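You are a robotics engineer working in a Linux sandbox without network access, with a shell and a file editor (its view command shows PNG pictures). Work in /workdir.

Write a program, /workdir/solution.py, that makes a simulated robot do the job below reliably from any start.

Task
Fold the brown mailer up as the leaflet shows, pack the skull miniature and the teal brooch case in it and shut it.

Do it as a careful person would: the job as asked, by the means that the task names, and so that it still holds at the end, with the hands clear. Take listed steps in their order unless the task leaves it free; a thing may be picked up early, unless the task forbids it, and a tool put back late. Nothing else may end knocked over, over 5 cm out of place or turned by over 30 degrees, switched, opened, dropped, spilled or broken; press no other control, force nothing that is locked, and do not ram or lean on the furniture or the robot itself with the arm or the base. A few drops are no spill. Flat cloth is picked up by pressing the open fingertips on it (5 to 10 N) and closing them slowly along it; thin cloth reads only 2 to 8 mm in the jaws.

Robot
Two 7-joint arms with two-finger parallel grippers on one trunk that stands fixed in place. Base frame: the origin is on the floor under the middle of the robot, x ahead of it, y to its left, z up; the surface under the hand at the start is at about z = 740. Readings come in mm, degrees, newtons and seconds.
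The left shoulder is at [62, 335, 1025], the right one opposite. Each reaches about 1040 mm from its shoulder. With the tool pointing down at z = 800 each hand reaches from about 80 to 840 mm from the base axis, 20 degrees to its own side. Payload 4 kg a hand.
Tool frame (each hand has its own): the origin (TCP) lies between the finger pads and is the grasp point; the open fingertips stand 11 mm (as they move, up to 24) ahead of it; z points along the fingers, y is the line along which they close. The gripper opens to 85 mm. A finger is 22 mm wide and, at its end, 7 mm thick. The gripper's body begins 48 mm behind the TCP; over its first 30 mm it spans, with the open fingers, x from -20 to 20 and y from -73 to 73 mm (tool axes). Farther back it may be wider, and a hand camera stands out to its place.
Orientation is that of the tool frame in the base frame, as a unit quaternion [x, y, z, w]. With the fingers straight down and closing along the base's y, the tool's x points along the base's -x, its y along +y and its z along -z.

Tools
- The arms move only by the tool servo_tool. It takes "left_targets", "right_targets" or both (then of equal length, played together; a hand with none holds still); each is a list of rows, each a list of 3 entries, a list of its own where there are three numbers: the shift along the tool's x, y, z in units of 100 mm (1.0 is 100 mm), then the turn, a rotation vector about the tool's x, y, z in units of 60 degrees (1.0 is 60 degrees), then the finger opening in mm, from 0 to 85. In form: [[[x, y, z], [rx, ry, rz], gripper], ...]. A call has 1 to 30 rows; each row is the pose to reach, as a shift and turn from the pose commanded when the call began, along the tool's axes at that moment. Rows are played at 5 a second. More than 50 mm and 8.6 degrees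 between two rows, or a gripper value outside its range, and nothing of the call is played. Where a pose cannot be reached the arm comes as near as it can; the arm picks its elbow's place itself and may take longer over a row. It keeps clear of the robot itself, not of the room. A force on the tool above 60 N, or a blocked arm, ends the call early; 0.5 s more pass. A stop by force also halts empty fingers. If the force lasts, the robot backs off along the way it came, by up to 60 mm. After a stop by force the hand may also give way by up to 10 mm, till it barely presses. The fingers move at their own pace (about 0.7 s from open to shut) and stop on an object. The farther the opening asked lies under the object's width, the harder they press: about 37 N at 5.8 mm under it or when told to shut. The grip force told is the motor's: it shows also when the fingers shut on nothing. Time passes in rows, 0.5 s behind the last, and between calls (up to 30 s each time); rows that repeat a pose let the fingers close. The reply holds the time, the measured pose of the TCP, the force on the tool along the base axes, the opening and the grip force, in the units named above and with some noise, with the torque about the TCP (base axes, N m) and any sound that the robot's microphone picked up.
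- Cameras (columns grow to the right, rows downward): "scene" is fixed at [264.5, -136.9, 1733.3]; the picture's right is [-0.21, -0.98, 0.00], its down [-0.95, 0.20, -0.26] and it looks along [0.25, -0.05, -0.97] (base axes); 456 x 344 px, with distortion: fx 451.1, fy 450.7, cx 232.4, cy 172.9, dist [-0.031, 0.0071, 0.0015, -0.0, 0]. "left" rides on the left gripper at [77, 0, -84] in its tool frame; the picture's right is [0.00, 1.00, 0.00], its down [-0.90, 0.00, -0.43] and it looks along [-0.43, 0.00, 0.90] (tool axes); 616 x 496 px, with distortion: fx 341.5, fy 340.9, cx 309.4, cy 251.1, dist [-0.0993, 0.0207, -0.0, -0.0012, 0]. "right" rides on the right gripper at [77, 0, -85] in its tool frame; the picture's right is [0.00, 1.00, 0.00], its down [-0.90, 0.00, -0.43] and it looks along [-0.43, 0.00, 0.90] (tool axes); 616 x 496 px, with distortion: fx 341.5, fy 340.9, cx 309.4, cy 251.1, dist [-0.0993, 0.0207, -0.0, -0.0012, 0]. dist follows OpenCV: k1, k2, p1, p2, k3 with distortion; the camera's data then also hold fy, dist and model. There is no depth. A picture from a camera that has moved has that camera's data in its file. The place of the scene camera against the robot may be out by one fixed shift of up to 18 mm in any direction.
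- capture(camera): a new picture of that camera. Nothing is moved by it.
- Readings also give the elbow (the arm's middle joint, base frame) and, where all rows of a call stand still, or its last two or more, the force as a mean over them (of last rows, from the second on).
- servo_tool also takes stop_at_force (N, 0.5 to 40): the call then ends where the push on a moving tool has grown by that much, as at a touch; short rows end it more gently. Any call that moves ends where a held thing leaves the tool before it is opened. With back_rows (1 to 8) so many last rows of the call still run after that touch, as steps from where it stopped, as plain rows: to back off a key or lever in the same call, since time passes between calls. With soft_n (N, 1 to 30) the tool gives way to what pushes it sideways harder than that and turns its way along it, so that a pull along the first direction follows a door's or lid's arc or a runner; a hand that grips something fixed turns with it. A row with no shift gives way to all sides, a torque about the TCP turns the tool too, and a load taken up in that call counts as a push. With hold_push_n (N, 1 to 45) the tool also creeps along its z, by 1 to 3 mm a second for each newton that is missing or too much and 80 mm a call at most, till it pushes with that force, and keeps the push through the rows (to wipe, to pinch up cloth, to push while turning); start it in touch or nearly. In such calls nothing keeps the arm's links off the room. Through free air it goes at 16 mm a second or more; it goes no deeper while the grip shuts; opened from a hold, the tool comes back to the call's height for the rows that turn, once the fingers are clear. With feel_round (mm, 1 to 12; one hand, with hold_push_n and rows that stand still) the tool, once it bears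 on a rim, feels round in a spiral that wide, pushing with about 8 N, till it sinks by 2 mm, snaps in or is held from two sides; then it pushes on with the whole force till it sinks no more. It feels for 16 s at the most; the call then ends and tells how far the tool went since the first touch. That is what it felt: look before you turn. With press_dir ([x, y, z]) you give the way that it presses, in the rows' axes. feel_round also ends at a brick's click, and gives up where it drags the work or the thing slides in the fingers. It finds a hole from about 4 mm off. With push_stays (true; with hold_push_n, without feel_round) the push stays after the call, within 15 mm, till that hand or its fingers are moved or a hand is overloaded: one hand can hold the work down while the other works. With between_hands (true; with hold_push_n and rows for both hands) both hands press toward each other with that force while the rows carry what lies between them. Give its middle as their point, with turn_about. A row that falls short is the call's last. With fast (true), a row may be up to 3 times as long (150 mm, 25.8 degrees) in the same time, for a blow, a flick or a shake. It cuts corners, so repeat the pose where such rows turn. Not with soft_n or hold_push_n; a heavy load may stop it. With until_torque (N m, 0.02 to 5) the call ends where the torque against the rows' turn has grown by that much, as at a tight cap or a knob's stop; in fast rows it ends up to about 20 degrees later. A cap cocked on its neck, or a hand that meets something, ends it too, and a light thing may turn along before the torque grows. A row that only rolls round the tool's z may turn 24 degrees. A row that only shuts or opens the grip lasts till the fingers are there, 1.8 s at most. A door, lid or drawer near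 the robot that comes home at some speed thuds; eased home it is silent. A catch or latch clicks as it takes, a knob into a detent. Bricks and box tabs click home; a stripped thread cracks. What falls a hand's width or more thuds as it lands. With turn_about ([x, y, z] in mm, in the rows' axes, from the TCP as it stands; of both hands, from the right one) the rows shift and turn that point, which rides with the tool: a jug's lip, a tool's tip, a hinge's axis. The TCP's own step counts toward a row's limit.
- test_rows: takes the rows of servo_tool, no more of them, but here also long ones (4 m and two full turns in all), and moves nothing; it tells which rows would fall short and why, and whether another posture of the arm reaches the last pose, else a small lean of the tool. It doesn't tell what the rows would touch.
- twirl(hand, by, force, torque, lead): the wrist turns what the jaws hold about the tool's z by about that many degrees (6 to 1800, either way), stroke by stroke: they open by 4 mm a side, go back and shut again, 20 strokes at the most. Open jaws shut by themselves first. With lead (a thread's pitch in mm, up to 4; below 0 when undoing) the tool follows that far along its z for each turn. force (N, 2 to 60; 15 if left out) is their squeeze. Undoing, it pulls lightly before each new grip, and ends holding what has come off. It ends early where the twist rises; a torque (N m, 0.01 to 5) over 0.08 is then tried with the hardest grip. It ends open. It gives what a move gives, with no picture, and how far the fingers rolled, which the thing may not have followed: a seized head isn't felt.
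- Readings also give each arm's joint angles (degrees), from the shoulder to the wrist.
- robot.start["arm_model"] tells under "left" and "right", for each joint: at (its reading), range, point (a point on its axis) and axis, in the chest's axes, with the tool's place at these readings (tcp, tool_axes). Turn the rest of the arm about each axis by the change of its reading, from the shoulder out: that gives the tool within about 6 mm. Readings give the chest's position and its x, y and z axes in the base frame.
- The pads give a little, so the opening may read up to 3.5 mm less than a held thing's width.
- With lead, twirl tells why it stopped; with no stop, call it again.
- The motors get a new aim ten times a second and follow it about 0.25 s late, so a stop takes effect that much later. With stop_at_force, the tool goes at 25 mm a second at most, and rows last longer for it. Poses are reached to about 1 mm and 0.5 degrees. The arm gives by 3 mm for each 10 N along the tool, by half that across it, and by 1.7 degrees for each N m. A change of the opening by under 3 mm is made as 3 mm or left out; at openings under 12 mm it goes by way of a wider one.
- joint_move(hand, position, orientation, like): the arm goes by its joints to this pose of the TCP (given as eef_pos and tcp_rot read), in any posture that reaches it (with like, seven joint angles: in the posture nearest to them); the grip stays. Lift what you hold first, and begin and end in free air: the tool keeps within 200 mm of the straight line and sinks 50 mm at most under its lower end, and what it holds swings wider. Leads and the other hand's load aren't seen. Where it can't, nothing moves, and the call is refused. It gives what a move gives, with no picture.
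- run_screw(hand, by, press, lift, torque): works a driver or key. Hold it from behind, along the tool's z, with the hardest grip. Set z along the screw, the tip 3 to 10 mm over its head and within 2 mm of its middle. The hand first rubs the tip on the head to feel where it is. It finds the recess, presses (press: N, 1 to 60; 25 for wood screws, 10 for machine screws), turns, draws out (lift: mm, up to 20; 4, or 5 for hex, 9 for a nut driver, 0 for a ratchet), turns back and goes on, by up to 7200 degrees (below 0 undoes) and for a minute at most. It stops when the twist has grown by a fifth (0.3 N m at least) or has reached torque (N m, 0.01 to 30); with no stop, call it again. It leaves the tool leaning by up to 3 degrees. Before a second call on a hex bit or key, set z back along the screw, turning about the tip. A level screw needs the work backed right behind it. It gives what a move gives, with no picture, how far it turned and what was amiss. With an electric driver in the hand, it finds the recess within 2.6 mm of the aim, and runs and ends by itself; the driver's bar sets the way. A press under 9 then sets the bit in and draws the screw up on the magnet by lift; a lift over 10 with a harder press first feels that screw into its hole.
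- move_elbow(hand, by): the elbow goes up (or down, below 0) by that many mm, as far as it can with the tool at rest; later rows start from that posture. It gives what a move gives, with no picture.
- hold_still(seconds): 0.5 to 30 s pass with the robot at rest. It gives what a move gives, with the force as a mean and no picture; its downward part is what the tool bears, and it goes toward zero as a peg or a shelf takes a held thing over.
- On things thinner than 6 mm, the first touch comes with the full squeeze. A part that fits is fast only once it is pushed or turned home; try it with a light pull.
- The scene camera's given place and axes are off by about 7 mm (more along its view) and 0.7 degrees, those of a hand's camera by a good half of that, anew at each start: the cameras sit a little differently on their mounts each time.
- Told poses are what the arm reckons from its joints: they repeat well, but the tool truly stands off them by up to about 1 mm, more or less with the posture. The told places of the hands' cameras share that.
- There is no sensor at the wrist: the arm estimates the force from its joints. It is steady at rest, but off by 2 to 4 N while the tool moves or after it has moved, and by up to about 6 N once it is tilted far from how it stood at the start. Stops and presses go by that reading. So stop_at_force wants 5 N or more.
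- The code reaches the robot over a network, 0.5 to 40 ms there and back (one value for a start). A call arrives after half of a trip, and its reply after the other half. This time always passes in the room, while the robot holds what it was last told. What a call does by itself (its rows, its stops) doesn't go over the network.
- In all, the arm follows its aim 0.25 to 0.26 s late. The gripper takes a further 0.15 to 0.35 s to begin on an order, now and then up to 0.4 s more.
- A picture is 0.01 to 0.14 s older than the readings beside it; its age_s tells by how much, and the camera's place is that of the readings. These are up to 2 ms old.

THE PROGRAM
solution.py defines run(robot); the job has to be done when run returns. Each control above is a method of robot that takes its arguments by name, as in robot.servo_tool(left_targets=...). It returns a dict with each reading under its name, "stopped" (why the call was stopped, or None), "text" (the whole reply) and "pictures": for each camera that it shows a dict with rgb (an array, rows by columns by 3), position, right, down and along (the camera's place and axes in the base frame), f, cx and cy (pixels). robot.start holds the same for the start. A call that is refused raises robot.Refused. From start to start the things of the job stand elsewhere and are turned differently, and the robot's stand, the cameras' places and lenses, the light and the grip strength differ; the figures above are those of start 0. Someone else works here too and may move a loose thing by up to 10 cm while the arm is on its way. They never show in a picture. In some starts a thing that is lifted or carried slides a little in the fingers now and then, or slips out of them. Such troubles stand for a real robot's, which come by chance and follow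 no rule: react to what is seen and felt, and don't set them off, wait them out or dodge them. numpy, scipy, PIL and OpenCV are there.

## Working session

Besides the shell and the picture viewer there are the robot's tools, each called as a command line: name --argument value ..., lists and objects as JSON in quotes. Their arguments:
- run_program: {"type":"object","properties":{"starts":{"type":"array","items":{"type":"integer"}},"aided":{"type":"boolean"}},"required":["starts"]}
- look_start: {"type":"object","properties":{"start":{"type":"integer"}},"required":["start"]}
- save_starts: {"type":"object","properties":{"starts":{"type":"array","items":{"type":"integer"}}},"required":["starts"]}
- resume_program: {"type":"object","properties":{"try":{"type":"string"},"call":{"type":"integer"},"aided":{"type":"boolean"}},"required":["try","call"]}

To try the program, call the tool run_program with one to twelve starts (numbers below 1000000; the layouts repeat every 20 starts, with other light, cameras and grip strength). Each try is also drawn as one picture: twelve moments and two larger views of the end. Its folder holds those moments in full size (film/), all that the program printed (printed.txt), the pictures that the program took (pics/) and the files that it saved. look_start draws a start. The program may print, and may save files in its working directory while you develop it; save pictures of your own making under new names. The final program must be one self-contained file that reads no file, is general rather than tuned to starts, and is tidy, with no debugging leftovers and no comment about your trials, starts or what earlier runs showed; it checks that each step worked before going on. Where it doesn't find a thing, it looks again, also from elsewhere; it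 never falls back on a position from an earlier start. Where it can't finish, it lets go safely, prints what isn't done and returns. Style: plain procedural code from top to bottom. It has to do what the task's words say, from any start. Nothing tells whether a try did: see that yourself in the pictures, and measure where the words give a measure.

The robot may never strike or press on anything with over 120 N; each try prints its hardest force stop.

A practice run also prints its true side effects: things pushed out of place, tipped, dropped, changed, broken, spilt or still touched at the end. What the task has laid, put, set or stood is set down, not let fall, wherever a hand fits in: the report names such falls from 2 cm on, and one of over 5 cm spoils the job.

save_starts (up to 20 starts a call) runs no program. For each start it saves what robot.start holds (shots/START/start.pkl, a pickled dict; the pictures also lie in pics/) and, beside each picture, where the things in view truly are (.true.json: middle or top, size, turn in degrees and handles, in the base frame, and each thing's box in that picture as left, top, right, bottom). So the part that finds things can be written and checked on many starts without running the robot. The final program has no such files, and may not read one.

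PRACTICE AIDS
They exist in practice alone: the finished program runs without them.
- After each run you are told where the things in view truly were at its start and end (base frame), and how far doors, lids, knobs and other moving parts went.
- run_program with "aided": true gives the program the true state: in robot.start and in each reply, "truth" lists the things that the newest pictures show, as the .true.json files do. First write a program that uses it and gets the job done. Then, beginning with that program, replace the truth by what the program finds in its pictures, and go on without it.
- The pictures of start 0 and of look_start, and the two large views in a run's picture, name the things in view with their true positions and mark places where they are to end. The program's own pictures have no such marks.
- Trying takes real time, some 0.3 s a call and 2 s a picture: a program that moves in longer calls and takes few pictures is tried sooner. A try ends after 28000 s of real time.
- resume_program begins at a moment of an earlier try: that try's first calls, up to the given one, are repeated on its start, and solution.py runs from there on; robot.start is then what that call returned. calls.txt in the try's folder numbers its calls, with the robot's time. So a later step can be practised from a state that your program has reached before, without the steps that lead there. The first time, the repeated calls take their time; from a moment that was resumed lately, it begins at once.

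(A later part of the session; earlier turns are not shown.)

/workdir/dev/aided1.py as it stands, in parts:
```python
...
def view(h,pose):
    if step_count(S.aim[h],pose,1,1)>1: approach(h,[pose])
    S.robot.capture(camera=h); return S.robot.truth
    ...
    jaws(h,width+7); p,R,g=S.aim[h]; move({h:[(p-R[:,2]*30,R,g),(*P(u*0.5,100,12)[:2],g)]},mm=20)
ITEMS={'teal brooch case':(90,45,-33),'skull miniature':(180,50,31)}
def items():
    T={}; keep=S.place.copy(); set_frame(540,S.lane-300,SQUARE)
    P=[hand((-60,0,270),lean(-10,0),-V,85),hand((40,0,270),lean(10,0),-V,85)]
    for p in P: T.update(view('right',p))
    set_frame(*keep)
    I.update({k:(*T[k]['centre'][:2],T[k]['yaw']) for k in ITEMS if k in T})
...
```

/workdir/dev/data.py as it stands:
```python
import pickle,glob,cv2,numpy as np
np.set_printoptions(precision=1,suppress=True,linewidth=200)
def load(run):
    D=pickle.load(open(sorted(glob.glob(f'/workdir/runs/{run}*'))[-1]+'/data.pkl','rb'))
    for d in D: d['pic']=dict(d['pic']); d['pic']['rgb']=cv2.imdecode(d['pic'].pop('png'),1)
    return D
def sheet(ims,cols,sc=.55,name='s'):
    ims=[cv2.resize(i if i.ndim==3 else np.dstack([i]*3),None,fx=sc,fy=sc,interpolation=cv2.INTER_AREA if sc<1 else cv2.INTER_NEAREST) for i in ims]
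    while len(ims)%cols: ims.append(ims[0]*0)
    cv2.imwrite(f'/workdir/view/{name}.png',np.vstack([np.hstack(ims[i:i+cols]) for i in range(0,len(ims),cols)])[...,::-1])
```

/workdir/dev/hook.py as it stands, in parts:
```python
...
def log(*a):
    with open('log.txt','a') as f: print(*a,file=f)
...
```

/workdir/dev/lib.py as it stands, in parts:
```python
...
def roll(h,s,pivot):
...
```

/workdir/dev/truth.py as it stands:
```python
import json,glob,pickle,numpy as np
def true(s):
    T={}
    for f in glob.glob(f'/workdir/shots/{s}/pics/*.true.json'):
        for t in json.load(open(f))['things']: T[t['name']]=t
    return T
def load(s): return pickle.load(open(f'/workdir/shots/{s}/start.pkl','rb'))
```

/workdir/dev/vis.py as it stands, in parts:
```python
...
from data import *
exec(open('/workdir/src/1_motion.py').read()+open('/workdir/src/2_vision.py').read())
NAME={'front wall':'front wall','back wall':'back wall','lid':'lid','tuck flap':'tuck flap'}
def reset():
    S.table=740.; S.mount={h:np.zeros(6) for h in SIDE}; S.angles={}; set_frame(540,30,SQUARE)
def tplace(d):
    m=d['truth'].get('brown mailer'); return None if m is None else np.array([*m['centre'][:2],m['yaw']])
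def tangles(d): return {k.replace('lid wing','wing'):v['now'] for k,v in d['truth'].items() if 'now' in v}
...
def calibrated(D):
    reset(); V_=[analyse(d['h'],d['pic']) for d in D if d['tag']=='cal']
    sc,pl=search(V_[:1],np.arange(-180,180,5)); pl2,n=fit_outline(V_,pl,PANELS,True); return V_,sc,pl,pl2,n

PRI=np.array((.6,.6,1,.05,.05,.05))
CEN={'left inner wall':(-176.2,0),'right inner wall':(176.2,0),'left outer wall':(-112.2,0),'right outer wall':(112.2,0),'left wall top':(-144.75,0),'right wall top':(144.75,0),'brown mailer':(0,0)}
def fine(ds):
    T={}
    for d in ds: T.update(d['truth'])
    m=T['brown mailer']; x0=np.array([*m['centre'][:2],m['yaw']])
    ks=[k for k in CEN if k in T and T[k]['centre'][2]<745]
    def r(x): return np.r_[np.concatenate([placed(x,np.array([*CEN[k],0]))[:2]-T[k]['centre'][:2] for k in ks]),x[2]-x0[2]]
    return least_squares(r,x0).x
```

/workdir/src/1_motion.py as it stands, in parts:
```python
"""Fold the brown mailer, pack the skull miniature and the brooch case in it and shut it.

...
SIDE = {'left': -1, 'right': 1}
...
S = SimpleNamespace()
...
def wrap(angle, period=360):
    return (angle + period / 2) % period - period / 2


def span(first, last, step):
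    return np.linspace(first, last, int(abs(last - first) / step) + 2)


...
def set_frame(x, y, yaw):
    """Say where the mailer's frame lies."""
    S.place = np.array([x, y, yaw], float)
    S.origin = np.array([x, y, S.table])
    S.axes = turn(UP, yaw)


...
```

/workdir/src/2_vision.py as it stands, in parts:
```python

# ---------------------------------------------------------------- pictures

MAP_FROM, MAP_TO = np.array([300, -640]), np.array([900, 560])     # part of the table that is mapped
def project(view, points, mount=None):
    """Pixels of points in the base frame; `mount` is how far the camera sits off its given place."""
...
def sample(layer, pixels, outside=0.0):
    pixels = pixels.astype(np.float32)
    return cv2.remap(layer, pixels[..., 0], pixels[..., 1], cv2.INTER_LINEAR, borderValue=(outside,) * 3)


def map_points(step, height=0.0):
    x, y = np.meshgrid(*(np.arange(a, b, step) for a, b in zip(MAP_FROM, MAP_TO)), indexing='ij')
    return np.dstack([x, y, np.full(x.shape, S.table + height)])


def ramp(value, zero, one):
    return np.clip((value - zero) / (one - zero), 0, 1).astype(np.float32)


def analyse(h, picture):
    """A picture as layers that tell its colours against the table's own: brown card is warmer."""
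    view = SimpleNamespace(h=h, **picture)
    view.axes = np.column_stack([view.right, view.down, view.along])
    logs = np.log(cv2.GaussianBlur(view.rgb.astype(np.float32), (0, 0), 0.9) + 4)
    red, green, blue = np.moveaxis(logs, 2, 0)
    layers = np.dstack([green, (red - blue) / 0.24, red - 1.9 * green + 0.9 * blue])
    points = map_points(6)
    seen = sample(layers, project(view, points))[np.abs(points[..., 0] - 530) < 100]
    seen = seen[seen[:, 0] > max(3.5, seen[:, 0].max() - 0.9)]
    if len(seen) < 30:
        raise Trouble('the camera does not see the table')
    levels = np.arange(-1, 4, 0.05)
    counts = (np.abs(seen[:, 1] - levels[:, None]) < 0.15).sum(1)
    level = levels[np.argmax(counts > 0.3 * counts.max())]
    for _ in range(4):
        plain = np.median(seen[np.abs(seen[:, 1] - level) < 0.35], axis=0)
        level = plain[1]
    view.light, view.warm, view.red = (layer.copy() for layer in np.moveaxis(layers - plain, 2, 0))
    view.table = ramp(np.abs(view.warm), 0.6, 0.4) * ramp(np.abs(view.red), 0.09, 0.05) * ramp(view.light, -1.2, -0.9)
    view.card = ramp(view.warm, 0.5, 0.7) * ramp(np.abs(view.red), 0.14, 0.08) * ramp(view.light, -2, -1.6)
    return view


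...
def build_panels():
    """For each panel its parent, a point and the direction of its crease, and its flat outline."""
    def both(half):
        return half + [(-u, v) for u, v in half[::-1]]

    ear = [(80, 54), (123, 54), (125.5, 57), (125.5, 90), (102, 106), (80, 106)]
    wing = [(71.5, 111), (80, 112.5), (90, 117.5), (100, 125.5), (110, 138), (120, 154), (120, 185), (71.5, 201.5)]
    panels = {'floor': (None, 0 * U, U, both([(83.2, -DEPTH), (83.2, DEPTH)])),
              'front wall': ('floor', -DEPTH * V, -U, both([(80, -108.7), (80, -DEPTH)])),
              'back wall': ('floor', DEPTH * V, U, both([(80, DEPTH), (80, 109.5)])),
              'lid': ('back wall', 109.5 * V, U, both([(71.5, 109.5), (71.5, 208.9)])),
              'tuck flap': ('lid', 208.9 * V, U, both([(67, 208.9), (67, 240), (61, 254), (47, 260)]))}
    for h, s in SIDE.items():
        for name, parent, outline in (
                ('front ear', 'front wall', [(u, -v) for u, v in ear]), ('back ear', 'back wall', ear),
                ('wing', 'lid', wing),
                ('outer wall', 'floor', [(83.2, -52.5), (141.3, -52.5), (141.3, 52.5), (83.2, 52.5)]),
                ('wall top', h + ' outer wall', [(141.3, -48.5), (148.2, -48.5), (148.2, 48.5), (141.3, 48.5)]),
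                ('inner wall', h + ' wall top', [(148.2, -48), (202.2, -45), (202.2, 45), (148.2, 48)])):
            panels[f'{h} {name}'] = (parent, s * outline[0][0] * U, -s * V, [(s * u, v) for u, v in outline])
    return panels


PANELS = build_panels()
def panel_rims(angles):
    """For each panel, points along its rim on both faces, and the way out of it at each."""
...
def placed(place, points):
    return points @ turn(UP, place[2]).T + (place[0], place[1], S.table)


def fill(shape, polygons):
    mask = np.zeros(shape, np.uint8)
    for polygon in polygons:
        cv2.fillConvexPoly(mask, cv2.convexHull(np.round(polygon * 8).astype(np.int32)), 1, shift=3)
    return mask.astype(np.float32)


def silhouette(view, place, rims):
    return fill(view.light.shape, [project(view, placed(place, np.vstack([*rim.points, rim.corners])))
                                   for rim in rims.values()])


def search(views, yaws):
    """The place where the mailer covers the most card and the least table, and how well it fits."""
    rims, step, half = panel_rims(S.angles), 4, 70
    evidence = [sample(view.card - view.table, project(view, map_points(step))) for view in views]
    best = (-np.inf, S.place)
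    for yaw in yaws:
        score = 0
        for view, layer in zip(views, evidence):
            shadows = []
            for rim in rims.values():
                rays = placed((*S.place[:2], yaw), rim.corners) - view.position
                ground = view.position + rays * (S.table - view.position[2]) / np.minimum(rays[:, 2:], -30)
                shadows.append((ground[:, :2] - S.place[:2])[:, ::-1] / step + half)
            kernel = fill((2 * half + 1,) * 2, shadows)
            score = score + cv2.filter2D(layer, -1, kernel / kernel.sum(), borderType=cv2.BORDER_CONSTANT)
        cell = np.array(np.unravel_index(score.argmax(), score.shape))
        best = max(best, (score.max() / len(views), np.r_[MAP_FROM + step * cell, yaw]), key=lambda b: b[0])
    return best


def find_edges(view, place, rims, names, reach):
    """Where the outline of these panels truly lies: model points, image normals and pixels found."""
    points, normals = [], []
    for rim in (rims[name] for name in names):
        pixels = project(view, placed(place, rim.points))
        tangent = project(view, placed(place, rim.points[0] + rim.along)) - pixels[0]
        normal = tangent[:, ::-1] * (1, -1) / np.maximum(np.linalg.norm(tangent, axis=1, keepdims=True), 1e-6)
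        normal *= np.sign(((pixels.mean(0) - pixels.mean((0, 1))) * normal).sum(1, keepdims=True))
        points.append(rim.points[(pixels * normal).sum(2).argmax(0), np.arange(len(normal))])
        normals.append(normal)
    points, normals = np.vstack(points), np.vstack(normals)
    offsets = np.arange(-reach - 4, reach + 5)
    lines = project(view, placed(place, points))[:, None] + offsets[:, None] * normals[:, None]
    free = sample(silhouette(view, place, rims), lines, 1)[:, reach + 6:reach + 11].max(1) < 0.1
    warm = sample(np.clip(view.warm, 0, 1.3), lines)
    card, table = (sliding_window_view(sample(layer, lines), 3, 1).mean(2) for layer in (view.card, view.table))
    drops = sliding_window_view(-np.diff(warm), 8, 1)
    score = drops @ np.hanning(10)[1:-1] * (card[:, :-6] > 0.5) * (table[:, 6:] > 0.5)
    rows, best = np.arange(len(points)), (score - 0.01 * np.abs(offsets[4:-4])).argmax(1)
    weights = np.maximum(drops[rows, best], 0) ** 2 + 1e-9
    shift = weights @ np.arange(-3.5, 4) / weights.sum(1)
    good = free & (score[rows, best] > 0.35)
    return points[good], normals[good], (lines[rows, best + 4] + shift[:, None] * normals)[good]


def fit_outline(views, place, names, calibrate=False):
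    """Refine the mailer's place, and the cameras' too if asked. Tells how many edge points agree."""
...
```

View /workdir/view/s.png

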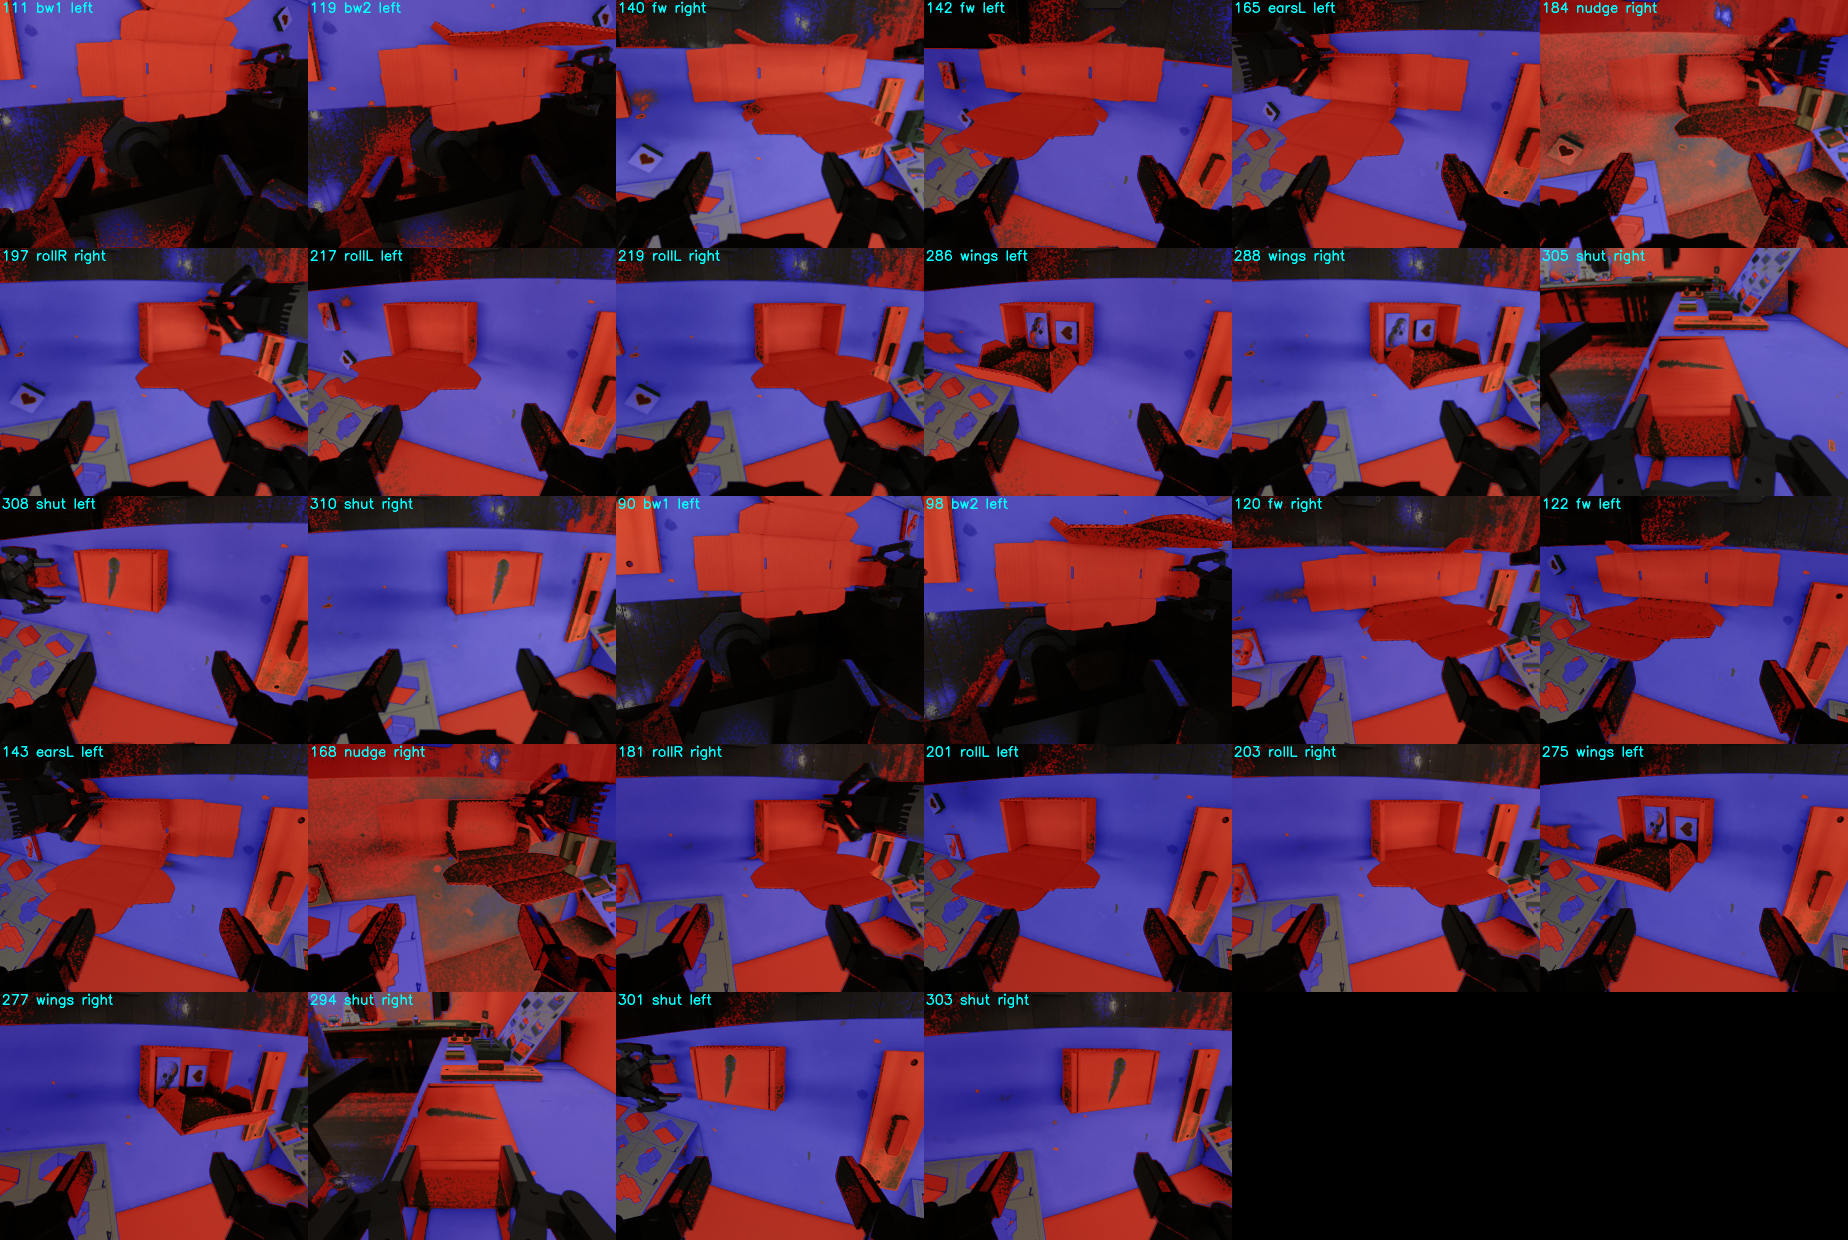

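```bash
cd /workdir; cat > dev/t1.py <<'E'
from vis import *
np.set_printoptions(precision=2)
for run in ('047_start9',):
    D=load(run); calibrated(D)
    for d in D:
        v=SimpleNamespace(h=d['h'],**d['pic']); v.axes = np.column_stack([v.right, v.down, v.along])
        logs = np.log(cv2.GaussianBlur(v.rgb.astype(np.float32), (0, 0), 0.9) + 4)
        red, green, blue = np.moveaxis(logs, 2, 0)
        w=analyse(d['h'],d['pic'])
        print(d['n'],d['tag'],d['h'][0],np.array([(green-w.light)[0,0],((red-blue)/.24-w.warm)[0,0],(red-1.9*green+.9*blue-w.red)[0,0]]), round((v.rgb.max(2)>250).mean(),3),end=' | ')
        if d['tag']=='nudge':
            points = map_points(6); layers = np.dstack([green, (red - blue) / 0.24, red - 1.9 * green + 0.9 * blue])
            seen = sample(layers, project(v, points))[np.abs(points[..., 0] - 530) < 100]
            seen = seen[seen[:, 0] > max(3.5, seen[:, 0].max() - 0.9)]
            print(np.histogram(seen[:,1],np.arange(-1,4,.2))); sheet([v.rgb],1,1)
E
python dev/t1.py
```

```text
3 cal l [ 4.9   1.62 -0.07] 0.0 | 5 cal l [ 4.85  1.67 -0.08] 0.0 | 7 cal l [ 5.03  1.59 -0.07] 0.0 | 9 cal l [ 4.92  1.62 -0.08] 0.0 | 11 cal l [ 4.89  1.69 -0.08] 0.0 | 15 cal r [ 5.06  1.16 -0.12] 0.0 | 17 cal r [ 5.09  1.18 -0.12] 0.0 | 19 cal r [ 5.01  1.26 -0.13] 0.0 | 21 cal r [ 4.87  1.29 -0.12] 0.0 | 23 cal r [ 5.19  1.11 -0.11] 0.001 | 27 items r [ 4.81  1.33 -0.12] 0.0 | 33 items r [ 5.05  1.18 -0.12] 0.0 | 35 items r [ 4.91  1.3  -0.13] 0.0 | 37 items r [ 4.98  1.26 -0.13] 0.0 | 47 items r [ 4.84  1.34 -0.12] 0.0 | 53 items r [ 5.04  1.19 -0.12] 0.0 | 59 items r [ 4.98  1.22 -0.13] 0.0 | 61 items r [ 5.05  1.19 -0.13] 0.0 | 79 slide l [ 4.86  1.64 -0.07] 0.0 | 90 slide l [ 4.87  1.63 -0.07] 0.0 | 111 bw1 l [ 5.    1.58 -0.07] 0.0 | 119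 bw2 l [ 5.01  1.53 -0.07] 0.001 | 140 fw r [ 5.23  1.13 -0.11] 0.004 | 142 fw l [ 4.67  1.76 -0.07] 0.0 | 153 push l [ 4.86  1.64 -0.07] 0.0 | 165 earsL l [ 4.9   1.63 -0.07] 0.0 | 178 earsR r [ 4.91  1.24 -0.12] 0.0 | 184 nudge r [ 4.67  0.49 -0.03] 0.0 | (array([  0,   0,   0,   0,   0,   0,   2, 272,  52,  28, 567, 561, 269,  30,  39, 384, 236,  27,  16,  66,  33,  16,  10,   0]), array([-1. , -0.8, -0.6, -0.4, -0.2, -0. ,  0.2,  0.4,  0.6,  0.8,  1. ,  1.2,  1.4,  1.6,  1.8,  2. ,  2.2,  2.4,  2.6,  2.8,  3. ,  3.2,  3.4,  3.6,  3.8]))
197 rollR r [ 4.91  1.22 -0.12] 0.0 | 217 rollL l [ 4.94  1.67 -0.07] 0.0 | 219 rollL r [ 4.93  1.23 -0.12] 0.0 | 222 pack r [ 5.01  1.24 -0.12] 0.0 | 224 pack r [ 5.11  1.1  -0.11] 0.0 | 226 pack r [ 5.15  1.07 -0.11] 0.0 | 228 pack r [ 5.1   1.08 -0.11] 0.0 | 233 pack r [ 5.17  1.12 -0.11] 0.0 | 239 pack r [ 5.13  1.13 -0.11] 0.0 | 241 pack r [ 5.06  1.2  -0.12] 0.001 | 243 pack r [ 5.16  1.12 -0.12] 0.0 | 245 pack r [ 5.16  1.14 -0.12] 0.0 | 250 pack r [ 5.18  1.11 -0.11] 0.0 | 256 pack r [ 5.18  1.13 -0.11] 0.0 | 258 pack r [ 5.03  1.21 -0.12] 0.0 | 286 wings l [ 4.89  1.69 -0.07] 0.0 | 288 wings r [ 5.05  1.22 -0.12] 0.0 | 293 hold r [ 5.15  1.16 -0.11] 0.009 | 295 hold l [ 4.79  1.68 -0.07] 0.0 | 305 shut r [ 5.14  1.09 -0.11] 0.002 | 308 shut l [ 4.92  1.65 -0.07] 0.0 | 310 shut r [ 5.05  1.22 -0.12] 0.0 | 
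```

View /workdir/view/s.png

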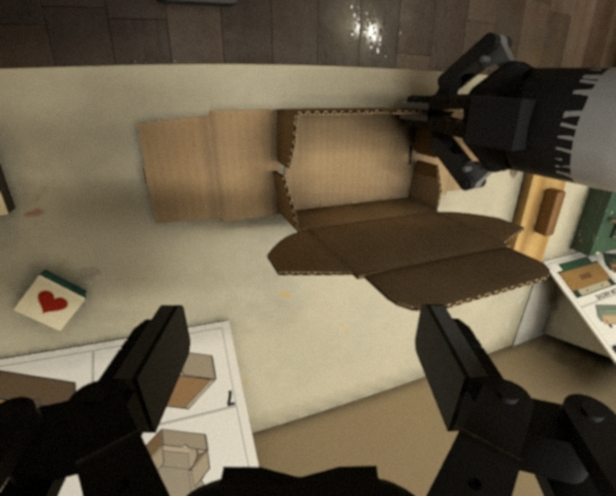

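```bash
cd /workdir; python - <<'E'
import re
p='src/2_vision.py'; s=open(p).read()
s=s.replace("""    level = levels[np.argmax(counts > 0.3 * counts.max())]
    for _ in range(4):
        plain = np.median(seen[np.abs(seen[:, 1] - level) < 0.35], axis=0)
        level = plain[1]
""","""    S.tints[h].append(levels[np.argmax(counts > 0.3 * counts.max())])
    level = np.median(S.tints[h])
    for _ in range(4):
        apart = np.abs(seen[:, 1] - level)
        plain = np.median(seen[apart < apart.min() + 0.35], axis=0)
        level = plain[1]
""")
open(p,'w').write(s)
p='dev/vis.py'; s=open(p).read()
s=s.replace("S.table=740.;","S.table=740.; S.tints={h:[] for h in SIDE};")
open(p,'w').write(s)
E
cat > dev/t2.py <<'E'
from vis import *
import truth, collections
C=collections.Counter()
for s in range(20):
    for k,v in truth.true(s).items():
        if not k.startswith('brown mailer'): C[k]+=1
print(C)
ims=[]
for s in range(40):
    st=truth.load(s); T=truth.true(s)
    for h in SIDE:
        reset()
        try: v=analyse(h,st['pictures'][h])
        except Trouble: continue
        for k in('skull miniature','teal brooch case'):
            if k not in T: continue
            p=project(v,np.array([*T[k]['centre'][:2],757.]))
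            if 45<p[0]<570 and 45<p[1]<300:
                x,y=p.astype(int); im=cv2.resize(v.rgb[y-45:y+45,x-45:x+45],None,fx=2,fy=2,interpolation=cv2.INTER_CUBIC); cv2.putText(im,f'{s}',(3,14),0,.5,(0,0,255),1); ims.append(im)
print(len(ims)); sheet(ims,10,1)
E
python dev/t2.py
```

```text
Counter({'skull miniature': 20, 'teal brooch case': 20, 'leaflet': 9, 'press platen': 9})
91
```

View /workdir/view/s.png

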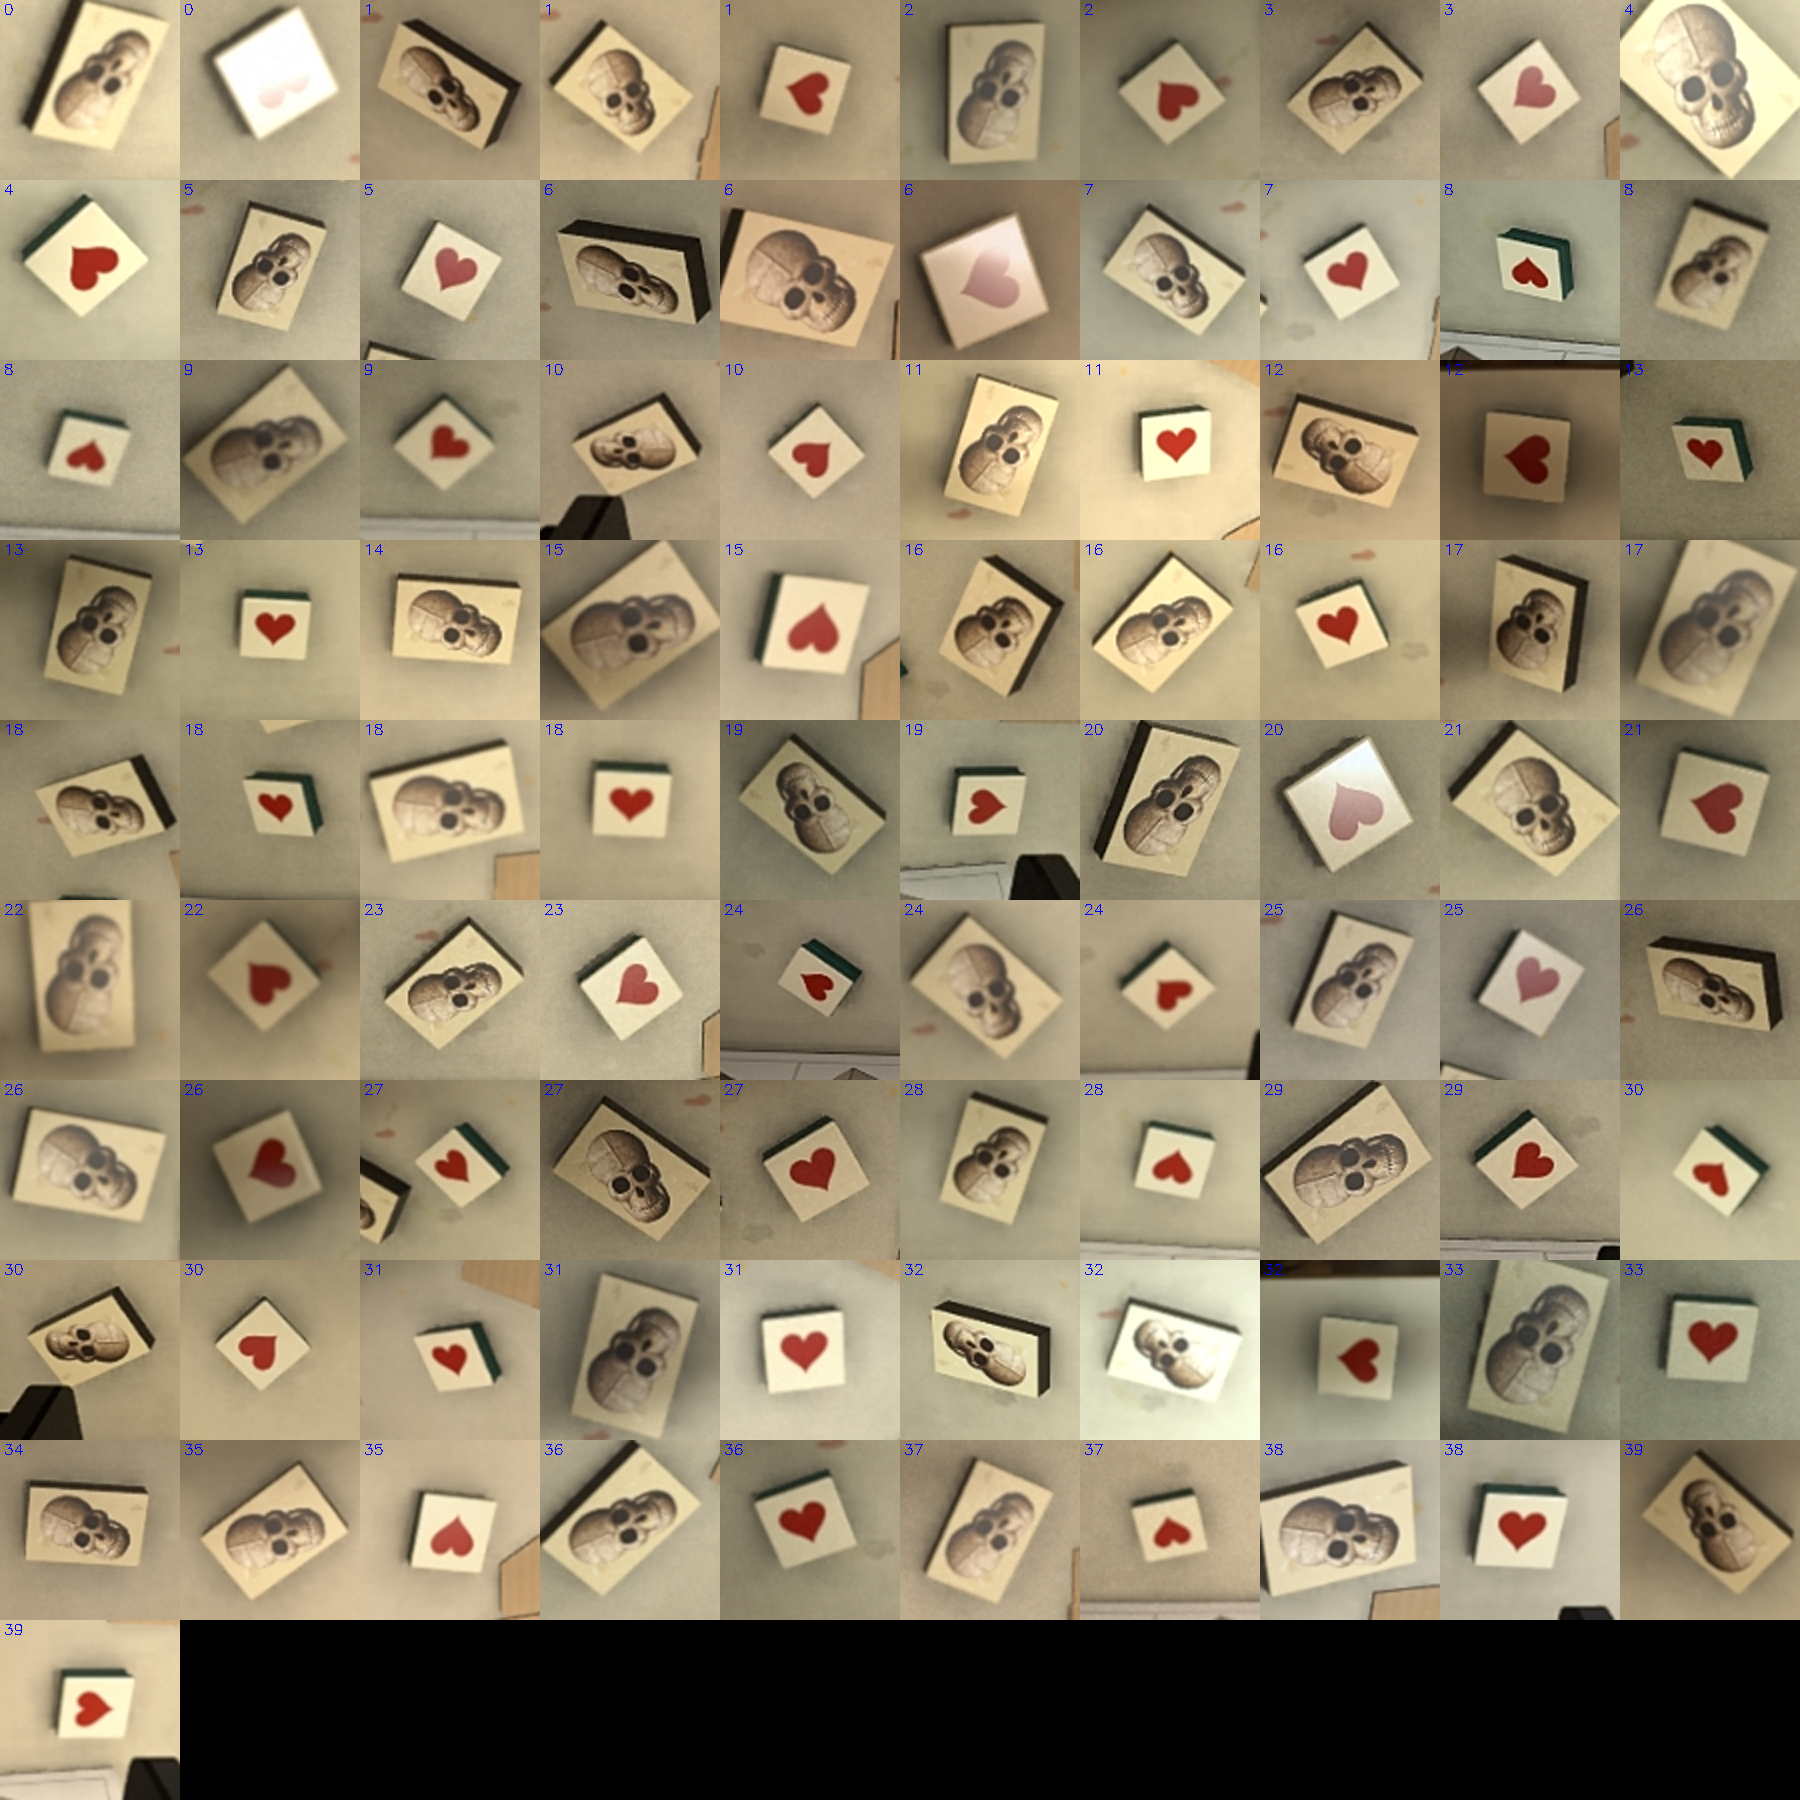

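```bash
cd /workdir; cat > src/2b_items.py <<'E'


# ---------------------------------------------------------------- seeing the items

ITEM_HEIGHT = 17
ITEMS = {'teal brooch case': SimpleNamespace(width=45, length=45, period=90, berth=-33),
         'skull miniature': SimpleNamespace(width=50, length=75, period=180, berth=31)}


def match_item(view, name, middle, yaw, reach, step, height):
    """Best fit of an item's top, so turned: a light rectangle with a red heart or a brown skull."""
    def mean(layer, size):
        return cv2.blur(layer, tuple(2 * int(mm / step / 2) + 1 for mm in size[::-1]))

    ticks = np.arange(-reach - 60, reach + 60, step)
    local = np.dstack([*np.meshgrid(ticks, ticks, indexing='ij'), np.full((len(ticks),) * 2, height)])
    grid = placed((*middle, yaw), local)
    pixels = project(view, grid)
    light, warm, red = (sample(layer, pixels, -3) for layer in (view.light, view.warm, view.red))
    size, sides = np.array([ITEMS[name].length, ITEMS[name].width]), []
    for axis, rise in enumerate(np.gradient(cv2.GaussianBlur(light, (0, 0), 1 / step), step)):
        edge = mean(rise / (np.abs(rise) + 0.04), 0.85 * size * (np.arange(2) != axis))
        sides += [s * np.roll(edge, s * round(size[axis] / 2 / step), axis) for s in (1, -1)]
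    emblem = mean(light, size - 4) - mean(light, size * 0.45)
    if name == 'teal brooch case':
        likeness = ramp(mean(red, size * 0.4) - mean(red, size - 4), 0, 0.25)
    else:
        likeness = ramp(emblem, 0, 0.2) * ramp(mean(warm, size - 4), -0.1, 0.2) * ramp(mean(red, size * 0.4), 0.3, 0.2)
    score = (np.mean(sides, 0) + np.min(sides, 0)) * likeness * (np.abs(local[..., :2]).max(2) <= reach)
    cell = np.unravel_index(score.argmax(), score.shape)
    return score[cell], np.r_[grid[cell][:2], yaw]


def find_item(view, name, middle, reach, height=ITEM_HEIGHT):
    """An item's place (x, y, turn of its long side) near a point, or None."""
    def best(middle, yaws, reach, step):
        return max((match_item(view, name, middle, yaw, reach, step, height) for yaw in yaws), key=lambda m: m[0])

    _, place = best(middle, np.arange(0, ITEMS[name].period, 6), reach, 2.5)
    score, place = best(place[:2], place[2] + np.arange(-5, 6), 4, 0.5)
    return score, place
E
sed -i "s|+open('/workdir/src/2_vision.py').read())|+open('/workdir/src/2_vision.py').read()+open('/workdir/src/2b_items.py').read())|" dev/vis.py
cat > dev/t2.py <<'E'
from vis import *
import truth
from multiprocessing import Pool
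cv2.setNumThreads(1)
def one(s):
    out=[]; st=truth.load(s); T=truth.true(s)
    for h in SIDE:
        reset()
        try: v=analyse(h,st['pictures'][h])
        except Trouble: continue
        for k in ITEMS:
            c=T[k]['centre']; p=project(v,np.array([*c[:2],757.])); vis=40<p[0]<575 and 40<p[1]<280
            t=time.time(); sc,pl=find_item(v,k,(560,-280),260); t=time.time()-t
            e=np.r_[pl[:2]-c[:2],wrap(pl[2]-T[k]['yaw'],90)]
            out.append((k[:5],s,h[0],vis,round(float(sc),2),e,pl,t))
    return out
R=sum(Pool(8).map(one,range(40)),[])
for k in('teal ','skull'):
    hit=[r for r in R if r[0]==k and np.hypot(*r[5][:2])<15]; miss=[r for r in R if r[0]==k and np.hypot(*r[5][:2])>=15]
    print(k,'hits',len(hit),sorted((r[4],r[1],r[2]) for r in hit)[:10],np.median([r[4] for r in hit]),'err',np.abs([r[5] for r in hit]).max(0),np.std([r[5] for r in hit],0))
    print('  visible misses',[(r[1],r[2],r[4]) for r in miss if r[3]],'false',sorted([(r[4],r[1],r[2],r[6].round().tolist()) for r in miss])[-6:])
print(np.mean([r[-1] for r in R]))
E
nproc; time python dev/t2.py
```

```text
2
teal  hits 58 [(0.71, 3, 'l'), (0.71, 35, 'l'), (0.72, 6, 'r'), (0.76, 11, 'l'), (0.83, 20, 'r'), (0.86, 15, 'l'), (1.17, 7, 'l'), (1.18, 24, 'r'), (1.18, 32, 'r'), (1.19, 30, 'l')] 1.3 err [8.2 7.4 6. ] [3.4 3.3 1.3]
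  visible misses [(0, 'r', 0.42)] false [(0.62, 25, 'l', [872.0, -305.0, 28.0]), (0.66, 9, 'l', [381.0, -55.0, -1.0]), (0.66, 29, 'l', [804.0, -230.0, 46.0]), (0.83, 20, 'l', [791.0, -477.0, -5.0]), (0.91, 38, 'l', [824.0, -272.0, 44.0]), (1.11, 14, 'l', [622.0, -287.0, 33.0])]
skull hits 51 [(0.38, 24, 'l'), (0.42, 22, 'r'), (0.57, 17, 'r'), (0.66, 14, 'l'), (0.78, 37, 'r'), (0.89, 2, 'r'), (0.89, 11, 'r'), (0.93, 16, 'r'), (1.03, 31, 'r'), (1.09, 18, 'r')] 1.27 err [ 8.  14.8 15. ] [3.3 4.4 2.2]
  visible misses [(4, 'r', 0.54), (26, 'r', 0.46), (32, 'r', 0.41)] false [(0.53, 3, 'l', [402.0, -139.0, 1.0]), (0.53, 25, 'l', [855.0, -79.0, 74.0]), (0.54, 4, 'r', [729.0, -504.0, 146.0]), (0.68, 31, 'l', [762.0, -134.0, 145.0]), (0.72, 5, 'l', [755.0, -119.0, 147.0]), (0.74, 28, 'l', [632.0, -239.0, 169.0])]
1.1700073719024657
real	0m27.247s
user	0m52.512s
sys	0m0.623s
```

```bash
cd /workdir; python - <<'E'
p='src/2_vision.py'; s=open(p).read()
a=s.index('def search('); b=s.index('def find_edges(')
s=s[:a]+'''def search(views, yaws, reach):
    """The place within reach where the mailer covers card and has table round it."""
    rims, step, half = panel_rims(S.angles), 4, 75
    points = map_points(step)
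    near = np.linalg.norm(points[..., :2] - S.place[:2], axis=2) < reach
    evidence = [sample(view.card - view.table, project(view, points)) for view in views]
    best = (-np.inf, S.place)
    for yaw in yaws:
        score = 0
        for view, layer in zip(views, evidence):
            shadows = []
            for rim in rims.values():
                rays = placed((*S.place[:2], yaw), rim.corners) - view.position
                ground = view.position + rays * (S.table - view.position[2]) / np.minimum(rays[:, 2:], -30)
                shadows.append((ground[:, :2] - S.place[:2])[:, ::-1] / step + half)
            inside = fill((2 * half + 1,) * 2, shadows)
            kernel = 2 * inside - cv2.dilate(inside, np.ones((11, 11)))
            score = score + near * cv2.filter2D(layer, -1, kernel, borderType=cv2.BORDER_CONSTANT)
        cell = np.array(np.unravel_index(score.argmax(), score.shape))
        best = max(best, (score.max(), np.r_[MAP_FROM + step * cell, yaw]), key=lambda b: b[0])
    return best[1]


def fit_crease(views, name, angles):
    """Of these angles of a crease, keep the one that gives the mailer the outline seen."""
    def score(angle):
        rims = panel_rims({**S.angles, name: angle})
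        covered = sum((silhouette(view, S.place, rims) * (1.3 * view.card - 0.7 * view.table - 0.3)).sum() for view in views)
        return covered - 2 * abs(angle - S.angles.get(name, 0))

    S.angles[name] = max(angles, key=score)


'''+s[b:]
open(p,'w').write(s)
p='dev/vis.py'; s=open(p).read()
s=s.replace("sc,pl=search(V_[:1],np.arange(-180,180,5));","sc,pl=0,search(V_[:1],np.arange(-180,180,5),400);")
open(p,'w').write(s)
E
cat > dev/t3.py <<'E'
from vis import *
import itertools
cv2.setNumThreads(1)
LR=lambda n,a:{f'{h} {n}':a for h in SIDE}
def roll(h): return {h+' outer wall':90,h+' wall top':94,h+' inner wall':85,h+' front ear':89,h+' back ear':89}
ST={'slide':({},{}),'bw1':({'back wall':39},{'back wall':(0,160)}),'bw2':({'back wall':91,**LR('back ear',-39)},{'back wall':(0,160)}),
 'fw':({'front wall':89,**LR('front ear',-30)},{'back wall':(0,160),'front wall':(0,160)}),'push':({},{'back wall':(0,160)}),
 'earsL':({'left front ear':86,'left back ear':83,'back wall':80},{'back wall':(0,160),'left front ear':(-40,120),'left back ear':(-40,120)}),
 'earsR':({'right front ear':86,'right back ear':83},{'back wall':(0,160),'right front ear':(-40,120),'right back ear':(-40,120)}),
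 'nudge':({'back wall':91},{'back wall':(0,160)}),'rollR':(roll('right'),{'right outer wall':(0,90),'right wall top':(0,94)}),'rollL':(roll('left'),{'left outer wall':(0,90),'left wall top':(0,94)}),
 'wings':({**LR('wing',102),'tuck flap':48},{'lid':(-30,90),'left wing':(0,130),'right wing':(0,130),'tuck flap':(0,110)}),'hold':({},{}),'shut':({'lid':91,'tuck flap':88},{'lid':(0,92),'tuck flap':(0,110),'left wing':(0,130),'right wing':(0,130)})}
SH=lambda n:''.join(w[0] for w in n.split()).upper()
for run in sys.argv[1:]:
    D=load(run); V_,sc,pl,pl2,n=calibrated(D); print('##',run,pl2-fine([d for d in D if d['tag']=='cal']))
    for tag,ds in itertools.groupby(D,lambda d:d['tag']):
        if tag not in ST: continue
        ds=[d for d in ds if d['pic']['along'][2]<-.8]
        if tag=='slide': ds=ds[-1:]
        S.angles.update(ST[tag][0]); set_frame(*ds[0]['place']); T={}
        for d in ds: T.update(tangles(d))
        vs=[analyse(d['h'],d['pic']) for d in ds]; t=time.time()
        for k,(a,b) in ST[tag][1].items(): fit_crease(vs,k,span(a,b,4))
        p0=search(vs,S.place[2]+np.arange(-9,10,3),120); set_frame(*p0)
        low=[k for k in PANELS if not any(w in k for w in('ear','lid','wing','tuck','back'))] if tag!='slide' else PANELS
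        p1,n=fit_outline(vs,p0,low); set_frame(*p1)
        for k,(a,b) in ST[tag][1].items(): fit_crease(vs,k,span(a,b,4))
        tr=fine(ds); print(tag,'coarse',p0-tr,'fine',p1-tr,n,' '.join(f"{SH(k)}={S.angles[k]:.0f}/{T.get(k,np.nan):.0f}" for k in ST[tag][1]),round(time.time()-t,1))
E
(python dev/t3.py 047_start9 047_start15 > /tmp/a.txt &  python dev/t3.py 047_start6 046_start6 046_start9 > /tmp/b.txt; wait); cat /tmp/a.txt /tmp/b.txt
```

```text
## 047_start9 [ 0.2 -0.2 -0.1]
slide coarse [-1.6  0.4 -0.2] fine [ 1.  -0.   0.1] [104]  0.1
bw1 coarse [-2.6 -2.4 -1.1] fine [0.6 0.9 0.1] [66] BW=39/39 0.4
bw2 coarse [-0.8  1.6  1.1] fine [0.8 0.9 0.2] [49] BW=94/92 0.5
fw coarse [12.1  3.   0.1] fine [ 0.   0.8 -0.1] [51, 32] BW=86/86 FW=86/89 1.2
push coarse [ 2.  -3.5 -0. ] fine [0.9 0.4 0.4] [69] BW=86/86 0.5
earsL coarse [ 2. -3.  0.] fine [1.6 0.6 0.2] [81] BW=82/80 LFE=85/88 LBE=85/83 1.2
earsR coarse [6.  0.3 0. ] fine [ 1.6  0.5 -0.6] [82] BW=82/79 RFE=85/87 RBE=85/81 1.2
nudge coarse [ 6.   0.5 -0. ] fine [ 1.2  0.5 -0.7] [83] BW=94/91 0.5
rollR coarse [10.  -3.7  3. ] fine [0.9 2.5 0.2] [76] ROW=90/nan RWT=94/90 0.5
rollL coarse [10.  0.  0.] fine [ 2.1 -0.8 -0.3] [98, 51] LOW=90/90 LWT=94/94 0.8
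wings coarse [-3.  0. -2.] fine [ 1.9 -1.3  0.5] [101, 35] L=-7/-1 LW=95/100 RW=102/103 TF=55/48 1.8
hold coarse [ 1. -4.  0.] fine [ 3.  -0.7  1. ] [98]  0.1
shut coarse [ 1. -1. -3.] fine [ 2.2 -1.4 -0.7] [106, 38] L=92/91 TF=86/88 LW=95/100 RW=102/103 1.7
## 047_start15 [ 0.2 -0.9  0.3]
slide coarse [-3.   0.1 -0. ] fine [0.1 0.6 0.2] [103]  0.1
bw1 coarse [-3. -3.  0.] fine [-0.4  0.5  0.2] [64] BW=39/38 0.6
bw2 coarse [-3.  -2.8  1. ] fine [0.3 0.8 0.1] [73] BW=94/92 0.4
fw coarse [-1.  -2.5 -1. ] fine [ 1.  -0.4  0.2] [123, 109] BW=94/91 FW=90/89 1.2
push coarse [ 1.9 -1.   0.2] fine [0.9 0.5 0.4] [98] BW=90/89 0.5
earsL coarse [ 2.1 -0.8 -0.2] fine [0.5 0.1 0.4] [100] BW=82/80 LFE=85/87 LBE=81/82 1.3
earsR coarse [ 2.  -0.7  0. ] fine [ 0.5 -1.   0. ] [111] BW=82/80 RFE=85/88 RBE=81/82 1.2
nudge coarse [ 2.  -4.5  3. ] fine [ 0.6 -1.8  0. ] [94] BW=94/91 0.5
rollR coarse [10. -5.  6.] fine [ 0.8 -0.1  0.4] [78] ROW=90/nan RWT=94/94 0.5
rollL coarse [11. -1.  0.] fine [ 1.1 -0.7  0.2] [137, 114] LOW=90/90 LWT=94/94 0.7
wings coarse [2. 0. 2.] fine [ 1.7 -1.1  0.4] [109, 130] L=-3/-1 LW=47/100 RW=110/104 TF=43/48 1.8
hold coarse [ 6. -4.  0.] fine [ 1.5 -0.6  0.7] [118]  0.1
shut coarse [ 2. -3.  0.] fine [ 1.4 -1.3  0.2] [128, 110] L=88/92 TF=90/88 LW=75/100 RW=75/103 1.8
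## 047_start6 [ 0.7  1.1 -0.3]
slide coarse [-2.  -0.3 -0.3] fine [ 1.1  0.6 -0.2] [101]  0.1
bw1 coarse [ 0.9 -3.  -0.6] fine [ 0.6  1.4 -0.2] [64] BW=43/41 0.6
bw2 coarse [5.1 1.2 0.3] fine [ 0.7  1.5 -0.1] [68] BW=94/92 0.5
fw coarse [ 4.1  1.5 -1.3] fine [ 0.7  0.7 -0.3] [123, 118] BW=90/90 FW=90/89 1.3
push coarse [2.  3.7 0. ] fine [ 1.3  1.7 -0. ] [88] BW=90/89 0.5
earsL coarse [1.2 0.2 0.3] fine [ 1.6  1.9 -0.1] [94] BW=82/80 LFE=85/88 LBE=81/81 1.3
earsR coarse [1. 0. 0.] fine [ 0.6 -0.4 -0.6] [93] BW=78/78 RFE=85/87 RBE=85/82 1.3
nudge coarse [1. 4. 0.] fine [ 0.7 -0.3 -0.6] [92] BW=94/91 0.5
rollR coarse [25.  -8.4  9. ] fine [ 1.4  0.6 -0.4] [64] ROW=90/nan RWT=94/94 0.6
rollL coarse [ 9. -1.  0.] fine [ 1.1  0.6 -0.2] [121, 120] LOW=90/90 LWT=94/94 0.7
wings coarse [ 3. -1. -1.] fine [ 1.3  0.4 -0.3] [111, 123] L=-7/-1 LW=59/99 RW=106/103 TF=51/48 1.8
hold coarse [ 3. -1.  0.] fine [ 1.5  0.5 -0.4] [109]  0.1
shut coarse [ 4. -1.  1.] fine [ 1.8 -0.2 -0.1] [128, 123] L=88/91 TF=90/89 LW=75/99 RW=106/103 1.7
## 046_start6 [ 0.8  0.9 -0.2]
slide coarse [ 2.  -0.3  0.5] fine [ 1.   1.1 -0.2] [128]  0.1Traceback (most recent call last):
  File "/workdir/dev/t3.py", line 27, in <module>
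    tr=fine(ds); print(tag,'coarse',p0-tr,'fine',p1-tr,n,' '.join(f"{SH(k)}={S.angles[k]:.0f}/{T.get(k,np.nan):.0f}" for k in ST[tag][1]),round(time.time()-t,1))
  File "/workdir/dev/vis.py", line 28, in fine
    return least_squares(r,x0).x
           ~~~~~~~~~~~~~^^^^^^
    return func(*args, **kwargs)
    vector_fun = VectorFunction(
        fun_wrapped,
    ...<6 lines>...
        workers=workers
    )
    self._update_fun()
    ~~~~~~~~~~~~~~~~^^
    self.f = self.fun_wrapped(xp_copy(self.x))
             ~~~~~~~~~~~~~~~~^^^^^^^^^^^^^^^^^
    return np.atleast_1d(self.fun(x))
                         ~~~~~~~~^^^
    return self.f(x, *self.args, **self.kwargs)
           ~~~~~~^^^^^^^^^^^^^^^^^^^^^^^^^^^^^^
  File "/workdir/dev/vis.py", line 27, in r
    def r(x): return np.r_[np.concatenate([placed(x,np.array([*CEN[k],0]))[:2]-T[k]['centre'][:2] for k in ks]),x[2]-x0[2]]
                           ~~~~~~~~~~~~~~^^^^^^^^^^^^^^^^^^^^^^^^^^^^^^^^^^^^^^^^^^^^^^^^^^^^^^^^^^^^^^^^^^^^^^
ValueError: need at least one array to concatenate
```

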